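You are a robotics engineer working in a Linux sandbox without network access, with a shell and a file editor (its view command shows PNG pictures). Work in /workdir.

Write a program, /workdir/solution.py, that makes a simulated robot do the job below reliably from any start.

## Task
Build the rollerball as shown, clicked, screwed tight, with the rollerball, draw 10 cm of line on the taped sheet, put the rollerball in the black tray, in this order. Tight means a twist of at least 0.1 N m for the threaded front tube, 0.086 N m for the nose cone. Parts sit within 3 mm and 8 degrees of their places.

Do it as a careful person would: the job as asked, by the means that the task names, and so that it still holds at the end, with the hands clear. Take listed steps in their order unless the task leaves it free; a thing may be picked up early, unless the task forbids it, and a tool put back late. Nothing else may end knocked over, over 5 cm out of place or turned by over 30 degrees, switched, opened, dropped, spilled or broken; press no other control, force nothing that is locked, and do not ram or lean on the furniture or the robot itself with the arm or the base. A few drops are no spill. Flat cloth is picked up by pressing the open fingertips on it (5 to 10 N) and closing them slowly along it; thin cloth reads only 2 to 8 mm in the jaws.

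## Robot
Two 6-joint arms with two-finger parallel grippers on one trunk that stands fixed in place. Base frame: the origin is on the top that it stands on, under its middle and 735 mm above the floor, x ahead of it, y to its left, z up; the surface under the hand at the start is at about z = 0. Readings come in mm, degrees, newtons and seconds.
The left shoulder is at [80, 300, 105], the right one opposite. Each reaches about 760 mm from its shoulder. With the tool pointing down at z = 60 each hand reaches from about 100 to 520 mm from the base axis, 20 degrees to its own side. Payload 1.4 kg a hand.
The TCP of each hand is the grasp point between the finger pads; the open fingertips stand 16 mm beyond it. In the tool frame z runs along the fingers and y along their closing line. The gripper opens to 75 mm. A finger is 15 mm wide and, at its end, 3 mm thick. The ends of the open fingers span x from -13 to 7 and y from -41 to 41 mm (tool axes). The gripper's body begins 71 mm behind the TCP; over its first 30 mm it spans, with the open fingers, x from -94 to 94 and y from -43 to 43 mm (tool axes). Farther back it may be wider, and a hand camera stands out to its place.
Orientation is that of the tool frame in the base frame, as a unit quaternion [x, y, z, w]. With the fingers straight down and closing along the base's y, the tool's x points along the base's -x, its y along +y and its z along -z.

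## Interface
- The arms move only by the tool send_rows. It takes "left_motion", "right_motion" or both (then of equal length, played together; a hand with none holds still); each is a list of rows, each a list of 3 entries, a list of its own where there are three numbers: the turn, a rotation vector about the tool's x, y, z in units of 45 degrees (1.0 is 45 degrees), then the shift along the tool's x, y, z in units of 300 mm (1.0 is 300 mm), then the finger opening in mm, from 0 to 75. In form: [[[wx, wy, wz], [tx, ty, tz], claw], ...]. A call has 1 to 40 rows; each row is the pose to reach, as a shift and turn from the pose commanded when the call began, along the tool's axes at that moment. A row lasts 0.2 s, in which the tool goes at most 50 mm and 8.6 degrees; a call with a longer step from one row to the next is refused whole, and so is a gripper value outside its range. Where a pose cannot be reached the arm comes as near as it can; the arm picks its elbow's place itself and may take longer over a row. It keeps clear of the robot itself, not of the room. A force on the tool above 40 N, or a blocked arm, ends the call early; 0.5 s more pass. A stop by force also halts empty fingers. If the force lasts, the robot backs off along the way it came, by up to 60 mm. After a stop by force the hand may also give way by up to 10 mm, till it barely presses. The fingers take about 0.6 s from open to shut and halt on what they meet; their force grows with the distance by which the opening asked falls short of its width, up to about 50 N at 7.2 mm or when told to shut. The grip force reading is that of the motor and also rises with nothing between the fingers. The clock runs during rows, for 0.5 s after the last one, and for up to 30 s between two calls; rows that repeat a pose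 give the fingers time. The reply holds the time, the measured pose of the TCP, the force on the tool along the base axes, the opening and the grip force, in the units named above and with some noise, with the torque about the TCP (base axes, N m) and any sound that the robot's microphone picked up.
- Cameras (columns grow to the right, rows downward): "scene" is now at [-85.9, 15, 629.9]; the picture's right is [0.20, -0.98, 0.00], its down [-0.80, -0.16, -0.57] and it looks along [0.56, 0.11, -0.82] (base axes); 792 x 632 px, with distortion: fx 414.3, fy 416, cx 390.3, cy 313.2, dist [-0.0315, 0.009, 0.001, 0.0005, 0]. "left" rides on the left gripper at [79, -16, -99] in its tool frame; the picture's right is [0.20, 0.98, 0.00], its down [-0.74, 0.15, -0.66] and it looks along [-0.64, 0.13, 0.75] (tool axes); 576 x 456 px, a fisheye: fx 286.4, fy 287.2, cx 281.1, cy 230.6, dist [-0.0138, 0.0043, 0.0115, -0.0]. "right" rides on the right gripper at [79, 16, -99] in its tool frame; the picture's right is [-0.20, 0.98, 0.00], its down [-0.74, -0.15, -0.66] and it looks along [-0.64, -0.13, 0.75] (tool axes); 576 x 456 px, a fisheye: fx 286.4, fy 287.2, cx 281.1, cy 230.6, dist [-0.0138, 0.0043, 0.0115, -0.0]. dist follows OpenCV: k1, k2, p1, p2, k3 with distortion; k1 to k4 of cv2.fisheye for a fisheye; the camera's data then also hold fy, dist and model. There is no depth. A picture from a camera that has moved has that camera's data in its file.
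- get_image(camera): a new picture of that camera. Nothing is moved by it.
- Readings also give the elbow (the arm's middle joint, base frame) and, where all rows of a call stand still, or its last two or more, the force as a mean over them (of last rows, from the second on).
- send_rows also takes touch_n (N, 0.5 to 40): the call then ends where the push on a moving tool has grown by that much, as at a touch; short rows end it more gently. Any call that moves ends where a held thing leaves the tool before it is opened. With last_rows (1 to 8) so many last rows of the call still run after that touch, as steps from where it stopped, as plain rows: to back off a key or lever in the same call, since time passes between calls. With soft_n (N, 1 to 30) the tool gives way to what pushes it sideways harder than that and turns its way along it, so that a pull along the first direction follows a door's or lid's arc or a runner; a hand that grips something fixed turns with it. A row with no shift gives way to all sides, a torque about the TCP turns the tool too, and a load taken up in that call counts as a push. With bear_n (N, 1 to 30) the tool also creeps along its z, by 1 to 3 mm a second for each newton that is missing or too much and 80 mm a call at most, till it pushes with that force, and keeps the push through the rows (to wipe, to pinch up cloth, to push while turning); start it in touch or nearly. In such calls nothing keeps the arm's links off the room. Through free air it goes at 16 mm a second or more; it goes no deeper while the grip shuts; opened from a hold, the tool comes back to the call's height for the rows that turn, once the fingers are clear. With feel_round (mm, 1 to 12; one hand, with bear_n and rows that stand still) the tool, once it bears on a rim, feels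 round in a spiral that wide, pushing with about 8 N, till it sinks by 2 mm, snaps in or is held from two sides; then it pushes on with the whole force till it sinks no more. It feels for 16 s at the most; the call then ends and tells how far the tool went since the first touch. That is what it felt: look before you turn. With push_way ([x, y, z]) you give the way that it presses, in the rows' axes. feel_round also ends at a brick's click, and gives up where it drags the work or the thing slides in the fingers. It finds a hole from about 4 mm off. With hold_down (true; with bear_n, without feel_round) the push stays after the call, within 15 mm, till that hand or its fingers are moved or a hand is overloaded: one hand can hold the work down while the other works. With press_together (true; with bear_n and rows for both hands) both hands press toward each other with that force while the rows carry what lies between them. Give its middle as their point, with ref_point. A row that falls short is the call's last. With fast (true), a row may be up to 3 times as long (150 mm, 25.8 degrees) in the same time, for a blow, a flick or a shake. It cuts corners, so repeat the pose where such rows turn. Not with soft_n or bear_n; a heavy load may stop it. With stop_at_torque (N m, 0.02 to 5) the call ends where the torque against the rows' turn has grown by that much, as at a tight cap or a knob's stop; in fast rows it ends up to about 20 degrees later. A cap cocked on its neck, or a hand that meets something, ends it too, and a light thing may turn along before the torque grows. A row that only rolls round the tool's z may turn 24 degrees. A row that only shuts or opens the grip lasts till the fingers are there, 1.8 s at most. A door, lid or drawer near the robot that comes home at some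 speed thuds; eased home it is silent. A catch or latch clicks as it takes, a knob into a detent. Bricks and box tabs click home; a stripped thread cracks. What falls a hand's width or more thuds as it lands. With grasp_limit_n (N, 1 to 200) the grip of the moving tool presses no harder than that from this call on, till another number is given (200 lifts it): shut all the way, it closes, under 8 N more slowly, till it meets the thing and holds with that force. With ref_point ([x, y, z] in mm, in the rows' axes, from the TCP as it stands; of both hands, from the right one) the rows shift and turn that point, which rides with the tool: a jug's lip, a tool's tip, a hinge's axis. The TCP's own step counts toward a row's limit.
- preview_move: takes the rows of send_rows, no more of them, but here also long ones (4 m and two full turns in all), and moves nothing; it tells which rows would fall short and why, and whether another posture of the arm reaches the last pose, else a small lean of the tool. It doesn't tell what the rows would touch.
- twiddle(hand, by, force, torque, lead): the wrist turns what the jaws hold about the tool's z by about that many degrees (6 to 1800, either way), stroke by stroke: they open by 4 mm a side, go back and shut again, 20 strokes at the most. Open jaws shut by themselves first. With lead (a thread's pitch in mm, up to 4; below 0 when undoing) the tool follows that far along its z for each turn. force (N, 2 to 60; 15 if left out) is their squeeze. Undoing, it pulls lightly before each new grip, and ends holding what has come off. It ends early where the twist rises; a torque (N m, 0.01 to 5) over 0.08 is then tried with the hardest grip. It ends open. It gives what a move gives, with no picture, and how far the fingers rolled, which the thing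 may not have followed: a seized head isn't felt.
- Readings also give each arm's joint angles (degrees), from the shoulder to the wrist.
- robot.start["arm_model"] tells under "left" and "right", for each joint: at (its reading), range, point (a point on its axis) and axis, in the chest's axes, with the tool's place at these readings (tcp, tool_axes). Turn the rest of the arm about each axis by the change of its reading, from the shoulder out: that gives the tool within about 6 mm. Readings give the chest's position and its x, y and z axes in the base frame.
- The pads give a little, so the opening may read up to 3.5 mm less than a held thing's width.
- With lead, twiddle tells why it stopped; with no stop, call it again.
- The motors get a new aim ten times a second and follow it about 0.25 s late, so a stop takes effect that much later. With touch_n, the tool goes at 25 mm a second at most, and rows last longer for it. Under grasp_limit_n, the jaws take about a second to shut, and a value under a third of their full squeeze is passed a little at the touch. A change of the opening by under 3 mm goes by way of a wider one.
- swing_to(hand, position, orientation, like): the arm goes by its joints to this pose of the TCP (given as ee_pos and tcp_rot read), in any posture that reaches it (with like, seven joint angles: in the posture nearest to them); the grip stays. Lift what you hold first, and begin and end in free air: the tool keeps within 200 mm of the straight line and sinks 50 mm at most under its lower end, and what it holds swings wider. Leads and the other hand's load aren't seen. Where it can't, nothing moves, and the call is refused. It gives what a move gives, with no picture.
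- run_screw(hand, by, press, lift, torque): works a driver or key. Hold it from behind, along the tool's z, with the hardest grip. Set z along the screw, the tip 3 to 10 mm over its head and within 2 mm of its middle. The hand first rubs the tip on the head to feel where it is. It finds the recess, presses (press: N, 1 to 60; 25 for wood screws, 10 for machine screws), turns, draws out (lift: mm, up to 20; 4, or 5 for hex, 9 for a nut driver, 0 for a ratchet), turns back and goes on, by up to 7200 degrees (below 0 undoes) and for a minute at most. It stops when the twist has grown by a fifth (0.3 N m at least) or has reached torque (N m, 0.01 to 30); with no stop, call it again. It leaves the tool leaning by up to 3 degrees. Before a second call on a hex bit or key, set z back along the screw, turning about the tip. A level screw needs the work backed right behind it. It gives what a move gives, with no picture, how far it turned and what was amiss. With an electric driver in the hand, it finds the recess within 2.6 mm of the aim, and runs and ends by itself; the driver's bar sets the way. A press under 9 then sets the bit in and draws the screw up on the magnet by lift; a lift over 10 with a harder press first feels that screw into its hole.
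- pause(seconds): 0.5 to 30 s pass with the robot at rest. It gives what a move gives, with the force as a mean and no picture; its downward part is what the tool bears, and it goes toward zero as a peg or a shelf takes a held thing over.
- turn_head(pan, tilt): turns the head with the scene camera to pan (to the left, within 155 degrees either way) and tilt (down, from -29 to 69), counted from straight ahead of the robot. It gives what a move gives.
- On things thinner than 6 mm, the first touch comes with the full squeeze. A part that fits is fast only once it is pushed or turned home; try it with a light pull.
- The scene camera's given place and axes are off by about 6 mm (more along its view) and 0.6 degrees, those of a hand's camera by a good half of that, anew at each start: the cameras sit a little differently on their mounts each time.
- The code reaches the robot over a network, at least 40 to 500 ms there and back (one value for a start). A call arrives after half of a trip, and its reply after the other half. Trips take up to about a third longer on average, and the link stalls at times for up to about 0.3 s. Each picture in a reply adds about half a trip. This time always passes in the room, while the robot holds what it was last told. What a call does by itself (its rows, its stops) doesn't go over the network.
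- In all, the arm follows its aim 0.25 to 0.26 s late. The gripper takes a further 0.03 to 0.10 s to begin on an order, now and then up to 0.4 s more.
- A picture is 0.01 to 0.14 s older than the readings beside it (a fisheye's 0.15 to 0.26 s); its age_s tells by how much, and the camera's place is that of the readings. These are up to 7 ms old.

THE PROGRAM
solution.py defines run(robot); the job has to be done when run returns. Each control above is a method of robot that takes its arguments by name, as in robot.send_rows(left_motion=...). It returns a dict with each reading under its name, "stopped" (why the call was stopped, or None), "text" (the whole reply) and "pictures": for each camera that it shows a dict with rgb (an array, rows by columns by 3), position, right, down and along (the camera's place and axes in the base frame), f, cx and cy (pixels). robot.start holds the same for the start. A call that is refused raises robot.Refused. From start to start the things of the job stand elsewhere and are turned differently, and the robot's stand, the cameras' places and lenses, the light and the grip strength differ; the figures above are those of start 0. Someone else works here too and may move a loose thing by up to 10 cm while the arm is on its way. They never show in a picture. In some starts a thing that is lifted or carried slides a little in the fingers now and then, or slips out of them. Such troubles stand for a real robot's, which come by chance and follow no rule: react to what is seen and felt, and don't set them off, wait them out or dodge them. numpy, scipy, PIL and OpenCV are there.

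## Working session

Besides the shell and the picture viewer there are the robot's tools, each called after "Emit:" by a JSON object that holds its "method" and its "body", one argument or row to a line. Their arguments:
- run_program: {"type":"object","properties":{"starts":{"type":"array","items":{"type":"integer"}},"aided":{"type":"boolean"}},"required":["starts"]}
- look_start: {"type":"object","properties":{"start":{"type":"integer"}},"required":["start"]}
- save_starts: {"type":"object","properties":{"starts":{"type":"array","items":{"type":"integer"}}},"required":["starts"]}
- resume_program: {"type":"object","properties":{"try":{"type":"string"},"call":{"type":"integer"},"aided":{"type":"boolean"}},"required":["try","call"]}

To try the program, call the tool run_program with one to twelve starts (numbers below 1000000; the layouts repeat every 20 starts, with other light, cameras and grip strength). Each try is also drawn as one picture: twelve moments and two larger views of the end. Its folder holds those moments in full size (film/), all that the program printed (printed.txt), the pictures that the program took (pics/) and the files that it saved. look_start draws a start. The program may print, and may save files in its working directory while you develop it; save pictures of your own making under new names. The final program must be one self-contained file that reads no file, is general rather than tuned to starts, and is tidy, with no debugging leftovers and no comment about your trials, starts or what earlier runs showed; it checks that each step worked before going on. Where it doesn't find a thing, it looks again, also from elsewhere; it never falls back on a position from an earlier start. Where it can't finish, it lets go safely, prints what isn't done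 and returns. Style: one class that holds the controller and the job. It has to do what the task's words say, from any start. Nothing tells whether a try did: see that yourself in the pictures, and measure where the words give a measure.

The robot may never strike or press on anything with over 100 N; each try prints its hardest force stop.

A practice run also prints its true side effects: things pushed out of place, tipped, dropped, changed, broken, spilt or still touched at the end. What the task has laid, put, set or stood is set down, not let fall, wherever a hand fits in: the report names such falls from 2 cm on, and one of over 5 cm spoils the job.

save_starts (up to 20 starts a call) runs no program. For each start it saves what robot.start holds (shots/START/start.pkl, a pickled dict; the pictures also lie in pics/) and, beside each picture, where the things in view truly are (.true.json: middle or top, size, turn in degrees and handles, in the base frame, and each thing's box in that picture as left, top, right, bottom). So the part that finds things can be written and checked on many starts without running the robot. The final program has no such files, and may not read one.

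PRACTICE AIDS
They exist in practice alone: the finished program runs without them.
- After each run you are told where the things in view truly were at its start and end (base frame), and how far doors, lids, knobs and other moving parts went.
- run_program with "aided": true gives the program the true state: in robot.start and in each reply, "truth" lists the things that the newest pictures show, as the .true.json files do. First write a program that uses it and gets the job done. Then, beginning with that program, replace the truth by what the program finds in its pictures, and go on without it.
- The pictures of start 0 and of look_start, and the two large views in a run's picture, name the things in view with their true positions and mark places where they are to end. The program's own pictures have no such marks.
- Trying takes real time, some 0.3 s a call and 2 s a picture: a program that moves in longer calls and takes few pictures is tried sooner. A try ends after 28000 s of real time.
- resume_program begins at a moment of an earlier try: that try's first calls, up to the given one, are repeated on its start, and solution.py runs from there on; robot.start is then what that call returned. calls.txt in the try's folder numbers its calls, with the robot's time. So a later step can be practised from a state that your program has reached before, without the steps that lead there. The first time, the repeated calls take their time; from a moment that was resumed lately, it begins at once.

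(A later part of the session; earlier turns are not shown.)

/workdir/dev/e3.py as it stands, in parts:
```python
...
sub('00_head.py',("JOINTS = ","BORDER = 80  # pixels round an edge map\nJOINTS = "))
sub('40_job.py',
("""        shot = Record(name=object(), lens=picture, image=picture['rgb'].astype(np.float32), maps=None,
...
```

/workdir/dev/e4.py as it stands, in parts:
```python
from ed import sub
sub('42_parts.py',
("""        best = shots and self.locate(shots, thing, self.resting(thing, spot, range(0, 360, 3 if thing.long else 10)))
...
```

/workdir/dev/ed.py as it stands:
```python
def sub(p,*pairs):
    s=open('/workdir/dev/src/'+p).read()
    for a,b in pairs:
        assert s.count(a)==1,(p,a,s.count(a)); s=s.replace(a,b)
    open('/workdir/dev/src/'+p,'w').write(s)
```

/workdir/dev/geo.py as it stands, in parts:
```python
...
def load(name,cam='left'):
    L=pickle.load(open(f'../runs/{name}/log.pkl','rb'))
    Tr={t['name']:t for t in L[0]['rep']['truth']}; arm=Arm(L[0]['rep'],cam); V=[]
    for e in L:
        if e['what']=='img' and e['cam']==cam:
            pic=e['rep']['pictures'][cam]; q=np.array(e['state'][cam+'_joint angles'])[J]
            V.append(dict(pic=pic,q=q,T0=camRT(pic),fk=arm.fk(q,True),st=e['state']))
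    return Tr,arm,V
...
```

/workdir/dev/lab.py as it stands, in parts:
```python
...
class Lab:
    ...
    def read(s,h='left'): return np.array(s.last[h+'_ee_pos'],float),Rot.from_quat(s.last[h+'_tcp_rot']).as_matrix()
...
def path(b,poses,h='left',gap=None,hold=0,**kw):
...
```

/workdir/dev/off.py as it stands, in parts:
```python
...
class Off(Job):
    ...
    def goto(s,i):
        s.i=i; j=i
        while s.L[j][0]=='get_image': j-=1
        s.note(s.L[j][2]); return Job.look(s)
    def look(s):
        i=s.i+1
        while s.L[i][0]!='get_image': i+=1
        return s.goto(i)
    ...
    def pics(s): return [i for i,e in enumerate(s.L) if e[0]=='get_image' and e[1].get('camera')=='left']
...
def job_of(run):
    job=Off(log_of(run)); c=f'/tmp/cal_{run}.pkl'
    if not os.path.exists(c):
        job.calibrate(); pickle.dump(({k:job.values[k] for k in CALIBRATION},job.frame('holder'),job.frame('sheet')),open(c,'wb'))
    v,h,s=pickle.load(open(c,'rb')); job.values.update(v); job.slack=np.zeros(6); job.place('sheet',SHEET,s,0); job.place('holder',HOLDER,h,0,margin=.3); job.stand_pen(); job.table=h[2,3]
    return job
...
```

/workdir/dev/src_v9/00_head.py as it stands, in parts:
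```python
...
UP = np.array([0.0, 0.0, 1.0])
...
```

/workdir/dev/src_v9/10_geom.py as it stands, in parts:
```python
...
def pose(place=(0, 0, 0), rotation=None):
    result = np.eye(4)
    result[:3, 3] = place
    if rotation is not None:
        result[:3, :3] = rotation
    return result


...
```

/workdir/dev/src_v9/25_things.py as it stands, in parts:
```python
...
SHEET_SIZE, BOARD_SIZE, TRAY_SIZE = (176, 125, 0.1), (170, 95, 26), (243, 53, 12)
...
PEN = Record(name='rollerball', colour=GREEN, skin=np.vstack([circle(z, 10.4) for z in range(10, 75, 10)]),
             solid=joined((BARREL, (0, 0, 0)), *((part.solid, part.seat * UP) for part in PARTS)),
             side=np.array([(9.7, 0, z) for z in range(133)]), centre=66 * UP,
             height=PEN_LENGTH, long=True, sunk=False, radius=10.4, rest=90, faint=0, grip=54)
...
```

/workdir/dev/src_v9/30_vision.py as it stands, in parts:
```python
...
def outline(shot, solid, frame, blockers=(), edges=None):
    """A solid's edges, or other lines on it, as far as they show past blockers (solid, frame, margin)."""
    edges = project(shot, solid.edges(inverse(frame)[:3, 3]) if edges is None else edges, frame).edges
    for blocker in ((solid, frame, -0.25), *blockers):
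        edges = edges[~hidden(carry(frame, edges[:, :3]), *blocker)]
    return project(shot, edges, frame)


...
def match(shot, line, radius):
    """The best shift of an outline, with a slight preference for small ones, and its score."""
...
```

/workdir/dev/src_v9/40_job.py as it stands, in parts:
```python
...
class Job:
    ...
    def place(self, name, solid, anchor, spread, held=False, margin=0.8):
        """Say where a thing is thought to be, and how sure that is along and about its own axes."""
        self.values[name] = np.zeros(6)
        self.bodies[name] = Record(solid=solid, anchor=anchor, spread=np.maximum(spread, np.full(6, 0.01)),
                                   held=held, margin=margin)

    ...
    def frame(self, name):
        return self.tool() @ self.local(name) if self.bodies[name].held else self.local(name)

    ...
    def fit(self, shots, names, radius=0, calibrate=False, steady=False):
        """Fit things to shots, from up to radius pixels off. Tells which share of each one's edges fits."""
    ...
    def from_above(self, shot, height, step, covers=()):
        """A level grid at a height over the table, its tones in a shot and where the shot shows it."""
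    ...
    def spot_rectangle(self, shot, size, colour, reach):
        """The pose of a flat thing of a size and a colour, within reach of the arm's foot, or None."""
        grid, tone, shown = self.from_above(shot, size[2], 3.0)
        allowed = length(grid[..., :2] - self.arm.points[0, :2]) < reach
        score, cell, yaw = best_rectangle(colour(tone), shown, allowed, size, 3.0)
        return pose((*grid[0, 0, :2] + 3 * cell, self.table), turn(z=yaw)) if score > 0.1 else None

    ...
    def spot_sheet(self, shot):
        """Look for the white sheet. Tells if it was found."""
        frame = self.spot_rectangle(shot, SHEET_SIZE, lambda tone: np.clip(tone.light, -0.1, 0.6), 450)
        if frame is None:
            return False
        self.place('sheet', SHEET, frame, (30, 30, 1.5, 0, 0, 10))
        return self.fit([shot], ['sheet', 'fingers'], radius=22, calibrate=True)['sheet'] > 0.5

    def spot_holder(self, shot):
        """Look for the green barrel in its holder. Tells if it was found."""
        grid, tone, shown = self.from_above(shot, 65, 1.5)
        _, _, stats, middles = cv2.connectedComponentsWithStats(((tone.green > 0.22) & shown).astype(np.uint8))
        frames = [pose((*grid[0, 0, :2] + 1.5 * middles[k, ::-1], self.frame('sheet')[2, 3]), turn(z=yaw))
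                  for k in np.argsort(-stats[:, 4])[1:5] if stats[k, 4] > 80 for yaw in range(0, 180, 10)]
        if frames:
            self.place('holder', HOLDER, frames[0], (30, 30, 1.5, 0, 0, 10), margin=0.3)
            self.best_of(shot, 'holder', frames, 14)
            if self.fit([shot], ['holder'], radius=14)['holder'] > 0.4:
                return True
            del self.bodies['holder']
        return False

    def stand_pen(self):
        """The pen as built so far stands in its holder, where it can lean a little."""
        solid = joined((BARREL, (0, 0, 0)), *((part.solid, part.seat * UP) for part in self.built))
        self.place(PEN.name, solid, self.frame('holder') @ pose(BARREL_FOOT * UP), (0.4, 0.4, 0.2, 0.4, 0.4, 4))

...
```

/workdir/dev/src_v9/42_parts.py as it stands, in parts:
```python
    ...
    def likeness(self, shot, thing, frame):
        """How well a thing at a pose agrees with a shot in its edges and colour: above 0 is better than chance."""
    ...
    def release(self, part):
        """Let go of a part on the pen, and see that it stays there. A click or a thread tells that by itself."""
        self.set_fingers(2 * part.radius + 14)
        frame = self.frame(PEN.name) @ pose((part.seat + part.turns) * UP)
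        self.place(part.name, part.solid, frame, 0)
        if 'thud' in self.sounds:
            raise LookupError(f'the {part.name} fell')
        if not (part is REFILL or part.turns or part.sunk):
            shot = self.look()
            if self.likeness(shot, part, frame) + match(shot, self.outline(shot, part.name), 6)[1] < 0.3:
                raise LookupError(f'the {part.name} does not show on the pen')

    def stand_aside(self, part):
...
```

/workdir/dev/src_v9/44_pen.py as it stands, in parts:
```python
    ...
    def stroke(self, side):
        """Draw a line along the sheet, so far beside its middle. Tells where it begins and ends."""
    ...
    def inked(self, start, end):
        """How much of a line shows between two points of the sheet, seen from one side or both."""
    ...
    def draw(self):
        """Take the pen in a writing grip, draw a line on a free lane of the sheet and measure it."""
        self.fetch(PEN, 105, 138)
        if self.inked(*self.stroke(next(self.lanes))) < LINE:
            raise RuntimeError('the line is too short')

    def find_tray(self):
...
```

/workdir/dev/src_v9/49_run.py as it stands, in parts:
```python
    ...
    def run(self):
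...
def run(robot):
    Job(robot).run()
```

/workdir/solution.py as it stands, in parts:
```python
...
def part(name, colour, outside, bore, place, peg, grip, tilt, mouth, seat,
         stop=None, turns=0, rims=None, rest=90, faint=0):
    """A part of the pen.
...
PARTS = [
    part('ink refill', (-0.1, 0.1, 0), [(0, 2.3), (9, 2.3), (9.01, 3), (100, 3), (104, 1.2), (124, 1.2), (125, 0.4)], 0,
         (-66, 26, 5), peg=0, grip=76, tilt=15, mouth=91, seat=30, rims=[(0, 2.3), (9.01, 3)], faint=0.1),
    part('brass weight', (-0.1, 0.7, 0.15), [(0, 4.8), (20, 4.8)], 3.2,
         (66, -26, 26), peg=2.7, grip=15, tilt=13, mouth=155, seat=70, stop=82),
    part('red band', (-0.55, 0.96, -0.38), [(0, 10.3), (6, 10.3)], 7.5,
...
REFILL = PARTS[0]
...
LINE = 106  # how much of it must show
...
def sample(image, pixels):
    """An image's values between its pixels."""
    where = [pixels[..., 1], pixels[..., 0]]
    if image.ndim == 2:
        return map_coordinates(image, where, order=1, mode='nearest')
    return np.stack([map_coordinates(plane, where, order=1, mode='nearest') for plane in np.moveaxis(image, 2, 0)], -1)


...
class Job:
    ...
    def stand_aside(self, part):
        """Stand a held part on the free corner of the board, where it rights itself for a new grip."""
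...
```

```bash
cd /workdir/dev; python3 - <<'E'
from ed import sub
sub('40_job.py',("""        frame = self.spot_rectangle(shot, SHEET_SIZE, lambda tone: np.clip(tone.light, -0.1, 0.6), 450)
""","""        frame = self.spot_rectangle(shot, SHEET_SIZE, lambda tone: np.clip(tone.light - abs(tone.warm), -0.1, 0.6), 450)
"""))
E
cat > t66.py <<'E'
from off import *
import sys
res=[]
for c in sorted(glob.glob('/tmp/first_*.pkl')):
    L=pickle.load(open(c,'rb')); job=Off(L); shot=job.goto(job.pics()[0]); run=c[11:-4].replace('_start','_'); st=int(run.split('_')[1])
    ok=job.spot_sheet(shot); fit=job.fit; got=[]
    job.fit=lambda *a,**k: got.append(r:=fit(*a,**k)) or r
    job.spot_holder(shot); h=[round(float(g['holder']),2) for g in got]
    if st%20==19 and not h:
        shot=job.goto(job.pics()[1]); job.spot_holder(shot); h=[round(float(g['holder']),2) for g in got]
    res.append(f"{st}:{'' if ok else 'NO'}{h}")
print(*res)
E
timeout 580 python3 t66.py; awk 'length>120' src/*.py
```

```text
402:[0.88] 404:[0.85] 409:[0.93] 413:[0.77] 500:[0.82] 501:[0.89] 507:[0.76] 510:[0.83] 512:[0.79] 516:[0.84] 518:[0.89] 519:[0.9] 600:[0.87] 601:[0.85] 603:[0.81] 605:[0.84] 606:[0.83] 608:[0.78] 613:[0.78] 614:[0.89] 617:[0.85] 619:[0.91] 702:[0.85] 704:[0.85] 706:[0.87] 707:[0.79] 708:[0.77] 709:[0.87] 710:[0.81] 712:[0.8] 713:[0.75] 716:[0.86] 718:[0.87] 719:[0.91] 800:[0.79] 801:[0.85] 803:[0.84] 805:[0.82] 806:[0.83] 807:[0.77] 811:[0.89] 814:[0.82] 815:[0.89] 817:[0.87] 818:[0.87] 819:[0.88] 820:[0.78] 824:[0.87] 825:[0.82] 826:[0.86] 827:[0.77] 830:[0.84] 832:[0.81] 833:[0.77] 836:[0.81] 837:[0.88] 838:[0.87] 839:[0.88] 840:[0.85] 841:[0.87] 842:[0.85] 843:[0.81] 844:[0.86] 846:[0.83] 848:[0.74] 849:[0.87] 851:[0.87] 853:[0.8] 855:[0.83] 857:[0.85] 846:[0.82] 864:[0.87]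 865:[0.84] 867:[0.7] 868:[0.76] 870:[0.84] 873:[0.81] 876:[0.84] 878:[0.85] 879:[] 893:[0.76] 899:[0.87]
```

```bash
cd /workdir/dev; python3 - <<'E'
from ed import sub
sub('40_job.py',("radius=22, calibrate=True)['sheet'] > 0.5","radius=22, calibrate=True)['sheet'] > 0.6"),
 ("radius=14)['holder'] > 0.4:","radius=14)['holder'] > 0.52:"))
sub('44_pen.py',("""        if self.inked(*self.stroke(next(self.lanes))) < LINE:
            raise RuntimeError('the line is too short')
""","""        drawn = self.inked(*self.stroke(next(self.lanes)))
        if drawn < LINE:
            raise RuntimeError(f'only {drawn} mm of the line show')
        print(f'The line is {drawn} mm long.')
"""))
E
cat > y11.py <<'E'
import random
def MAIN(job):
    rnd=random.Random(str(job.robot.start['left_ee_pos'])+str(job.robot.start['left_contact_force']))
    plan={t.name for t in rnd.sample(PARTS[1:],2)}
    aim=job.aim
    def aim2(part,*a):
        aim(part,*a)
        if part.name in plan:
            plan.remove(part.name); job.stand_aside(part); raise RuntimeError(f'stood {part.name} c {len(job.robot.log)}')
    job.aim=aim2
    job.run()
E
./mk.sh y11.py; python3 -m py_compile ../solution.py; timeout 400 python3 sim.py "[0,19]" | tail -8; python3 fits.py 042_start865 "[72,73,74,75]" 220
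```

```text
0 boardlooks5 traylooks5 overboard1 ight.pick#4t13 pitch120 {}
19 boardlooks5 traylooks5 overboard1 ball.lay#4t-97 ball.stroke#1t172 pitch120 {}
```

View /workdir/v/a.png

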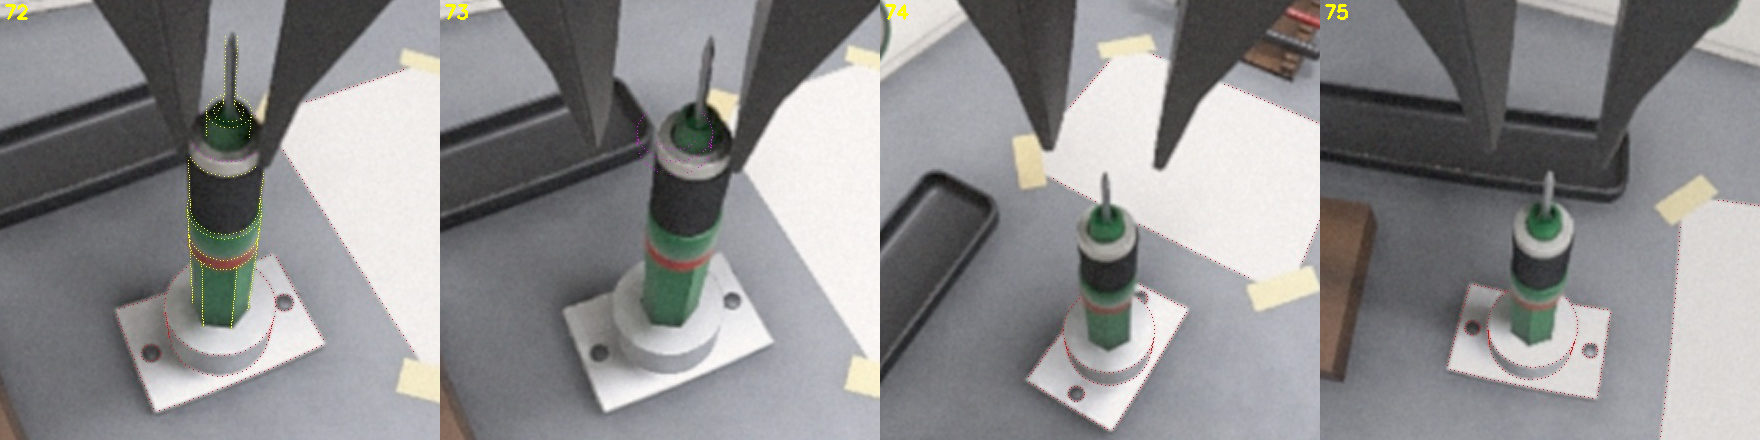

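```bash
cd /workdir/dev; cat rp.py; grep -h "shows" /workdir/runs/042_start*/out.txt | awk '{print $(NF-3), $(NF-2)}' | sort | tr '\n' ';'
```

```text
"""replay: python3 rp.py RUN  -> runs /workdir/solution.py against the pictures of a logged run"""
import sys,glob,pickle,os,runpy
d=glob.glob(f'/workdir/runs/{sys.argv[1]}*')[0]; L=pickle.load(open(d+'/log.pkl','rb'))
class R:
    replay=1; Refused=type('Refused',(Exception,),{})
    def __init__(s): s.start=L[0][2]; s.i=1
    def get_image(s,camera):
        while L[s.i][0]!='get_image': s.i+=1
        s.i+=1; s.sync(); return L[s.i-1][2]
    def sync(s):
        j=s.i-1
        while L[j][0]=='get_image': j-=1
        import inspect
        f=inspect.currentframe()
        while f is not None:
            o=f.f_locals.get('self')
            if hasattr(o,'note'): o.note(L[j][2]); break
            f=f.f_back
    def send_rows(s,**kw):
        if L[s.i][0]!='get_image': s.i+=1
        j=s.i-1
        while L[j][0]=='get_image': j-=1
        return L[j][2]
    pause=send_rows
os.makedirs('/workdir/v/rp',exist_ok=True); os.chdir('/workdir/v/rp'); os.system('rm -f fit_*')
runpy.run_path('/workdir/solution.py')['run'](R())
band 0.8;band 0.84;band 0.86;band 0.88;band 0.89;band 0.92;band 0.92;band 0.95;band 0.95;band 0.96;band 1.03;leeve 0.57;leeve 0.74;leeve 0.75;leeve 0.75;leeve 0.79;leeve 0.8;leeve 0.81;leeve 0.81;leeve 0.83;leeve 0.84;leeve 0.91;leeve 0.95;ring 0.13;ring 0.65;ring 0.75;ring 0.76;ring 0.79;ring 0.8;ring 0.89;ring 0.93;ring 0.93;ring 0.99;ring 1.0;ring 1.05;
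```

```bash
cd /workdir/dev; cat > t67.py <<'E'
from off import *
import re
for d in sorted(glob.glob('/workdir/runs/042_start*'))[int(sys.argv[1])::2]:
    run=os.path.basename(d); job=job_of(run); lines=open(d+'/out.txt').read().split('\n'); out=[]
    for a,b in zip(lines,lines[1:]):
        if 'shows' not in b or 'held' not in a: continue
        c=int(re.findall(r' c (\d+)',a)[0]); part=next(p for p in PARTS if p.name.endswith(b.split()[-4])); job.built=PARTS[:PARTS.index(part)]
        res=[]
        for absent in (0,1):
          for new in (0,1):
            job.stand_pen(); job.slack=np.zeros(6); job.bodies.pop(part.name,None)
            shot=job.goto(c); job.from_above(shot,0,3); job.fit([shot],['sheet','holder',PEN.name],radius=8)
            seated=pose((part.seat+22*absent)*UP); job.place(part.name,part.solid,job.frame(PEN.name)@seated,0)
            shot=job.look()
            if new: job.fit([shot],['holder',PEN.name],radius=14)
            res.append(round(float(job.likeness(shot,part,job.frame(PEN.name)@seated)+match(shot,job.outline(shot,part.name),6)[1]),2))
        job.bodies.pop(part.name); out.append((part.name[-4:],*res))
    print(run[-3:],*out)
E
(timeout 550 python3 t67.py 0 > /tmp/a0 2>&1 &  timeout 550 python3 t67.py 1 > /tmp/a1 2>&1; wait); cat /tmp/a0 /tmp/a1
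```

```text
846 ('eeve', 0.79, 0.77, 0.11, 0.12) ('ring', 0.97, 1.02, -0.16, -0.33)
865 ('band', 0.84, 0.81, -0.5, -0.48) ('eeve', 0.69, 0.7, -0.13, 0.02) ('ring', 0.1, 0.58, 0.03, -0.16)
868 ('band', 0.93, 0.91, -0.38, -0.51) ('eeve', 0.81, 0.84, 0.26, 0.31) ('ring', 1.0, 0.87, -0.11, -0.14)
873 ('band', 0.95, 0.97, -0.46, -0.44) ('eeve', 0.8, 0.79, 0.0, 0.02) ('ring', 0.9, 0.87, -0.05, -0.04)
878 ('band', 0.9, 0.88, -0.57, -0.47) ('eeve', 0.79, 0.76, 0.04, 0.05) ('ring', 0.81, 0.81, -0.33, -0.22)
893 ('band', 1.04, 1.03, -0.46, -0.53) ('eeve', 0.74, 0.75, 0.0, -0.18) ('ring', 0.74, 0.79, -0.26, -0.32)
864 ('band', 0.94, 0.91, -0.47, -0.48) ('eeve', 0.5, 0.61, -0.14, -0.05) ('ring', 0.67, 0.7, -0.2, -0.22)
867 ('band', 0.78, 0.86, -0.49, -0.49) ('eeve', 0.8, 0.8, 0.08, 0.06) ('ring', 1.0, 1.0, 0.08, -0.13)
870 ('band', 0.9, 0.91, -0.5, -0.54) ('eeve', 0.88, 0.89, 0.03, 0.05) ('ring', 0.99, 0.99, -0.43, -0.51)
876 ('band', 0.92, 0.9, -0.37, -0.52) ('eeve', 0.73, 0.72, 0.01, 0.05) ('ring', 0.93, 0.91, -0.43, -0.41)
Traceback (most recent call last):
  File "/workdir/dev/t67.py", line 4, in <module>
    run=os.path.basename(d); job=job_of(run); lines=open(d+'/out.txt').read().split('\n'); out=[]
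                                 ~~~~~~^^^^^
  File "/workdir/dev/off.py", line 28, in job_of
    job.calibrate(); pickle.dump(({k:job.values[k] for k in CALIBRATION},job.frame('holder'),job.frame('sheet')),open(c,'wb'))
    ~~~~~~~~~~~~~^^
  File "src", line 962, in calibrate
RuntimeError: the barrel was not found
```

```bash
cd /workdir/dev; python3 - <<'E'
from ed import sub
sub('42_parts.py',("""        frame = self.frame(PEN.name) @ pose((part.seat + part.turns) * UP)
        self.place(part.name, part.solid, frame, 0)
        if 'thud' in self.sounds:
            raise LookupError(f'the {part.name} fell')
        if not (part is REFILL or part.turns or part.sunk):
            shot = self.look()
            if self.likeness(shot, part, frame) + match(shot, self.outline(shot, part.name), 6)[1] < 0.3:
                raise LookupError(f'the {part.name} does not show on the pen')
""","""        seated = pose((part.seat + part.turns) * UP)
        self.place(part.name, part.solid, self.frame(PEN.name) @ seated, 0)
        if 'thud' in self.sounds:
            raise LookupError(f'the {part.name} fell')
        if not (part is REFILL or part.turns or part.sunk):
            shot = self.look()
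            self.fit([shot], ['holder', PEN.name], radius=14)
            likeness = self.likeness(shot, part, self.frame(PEN.name) @ seated)
            if likeness + match(shot, self.outline(shot, part.name), 6)[1] < 0.3:
                raise LookupError(f'the {part.name} does not show on the pen')
"""))
E
./mk.sh y11.py; python3 -m py_compile ../solution.py; awk 'length>120' src/*.py; timeout 400 python3 sim.py "[0,19]" | tail -8
```

```text
0 boardlooks5 traylooks5 overboard1 ight.pick#4t13 pitch120 {}
19 boardlooks5 traylooks5 overboard1 ball.lay#4t-97 ball.stroke#1t172 pitch120 {}
```

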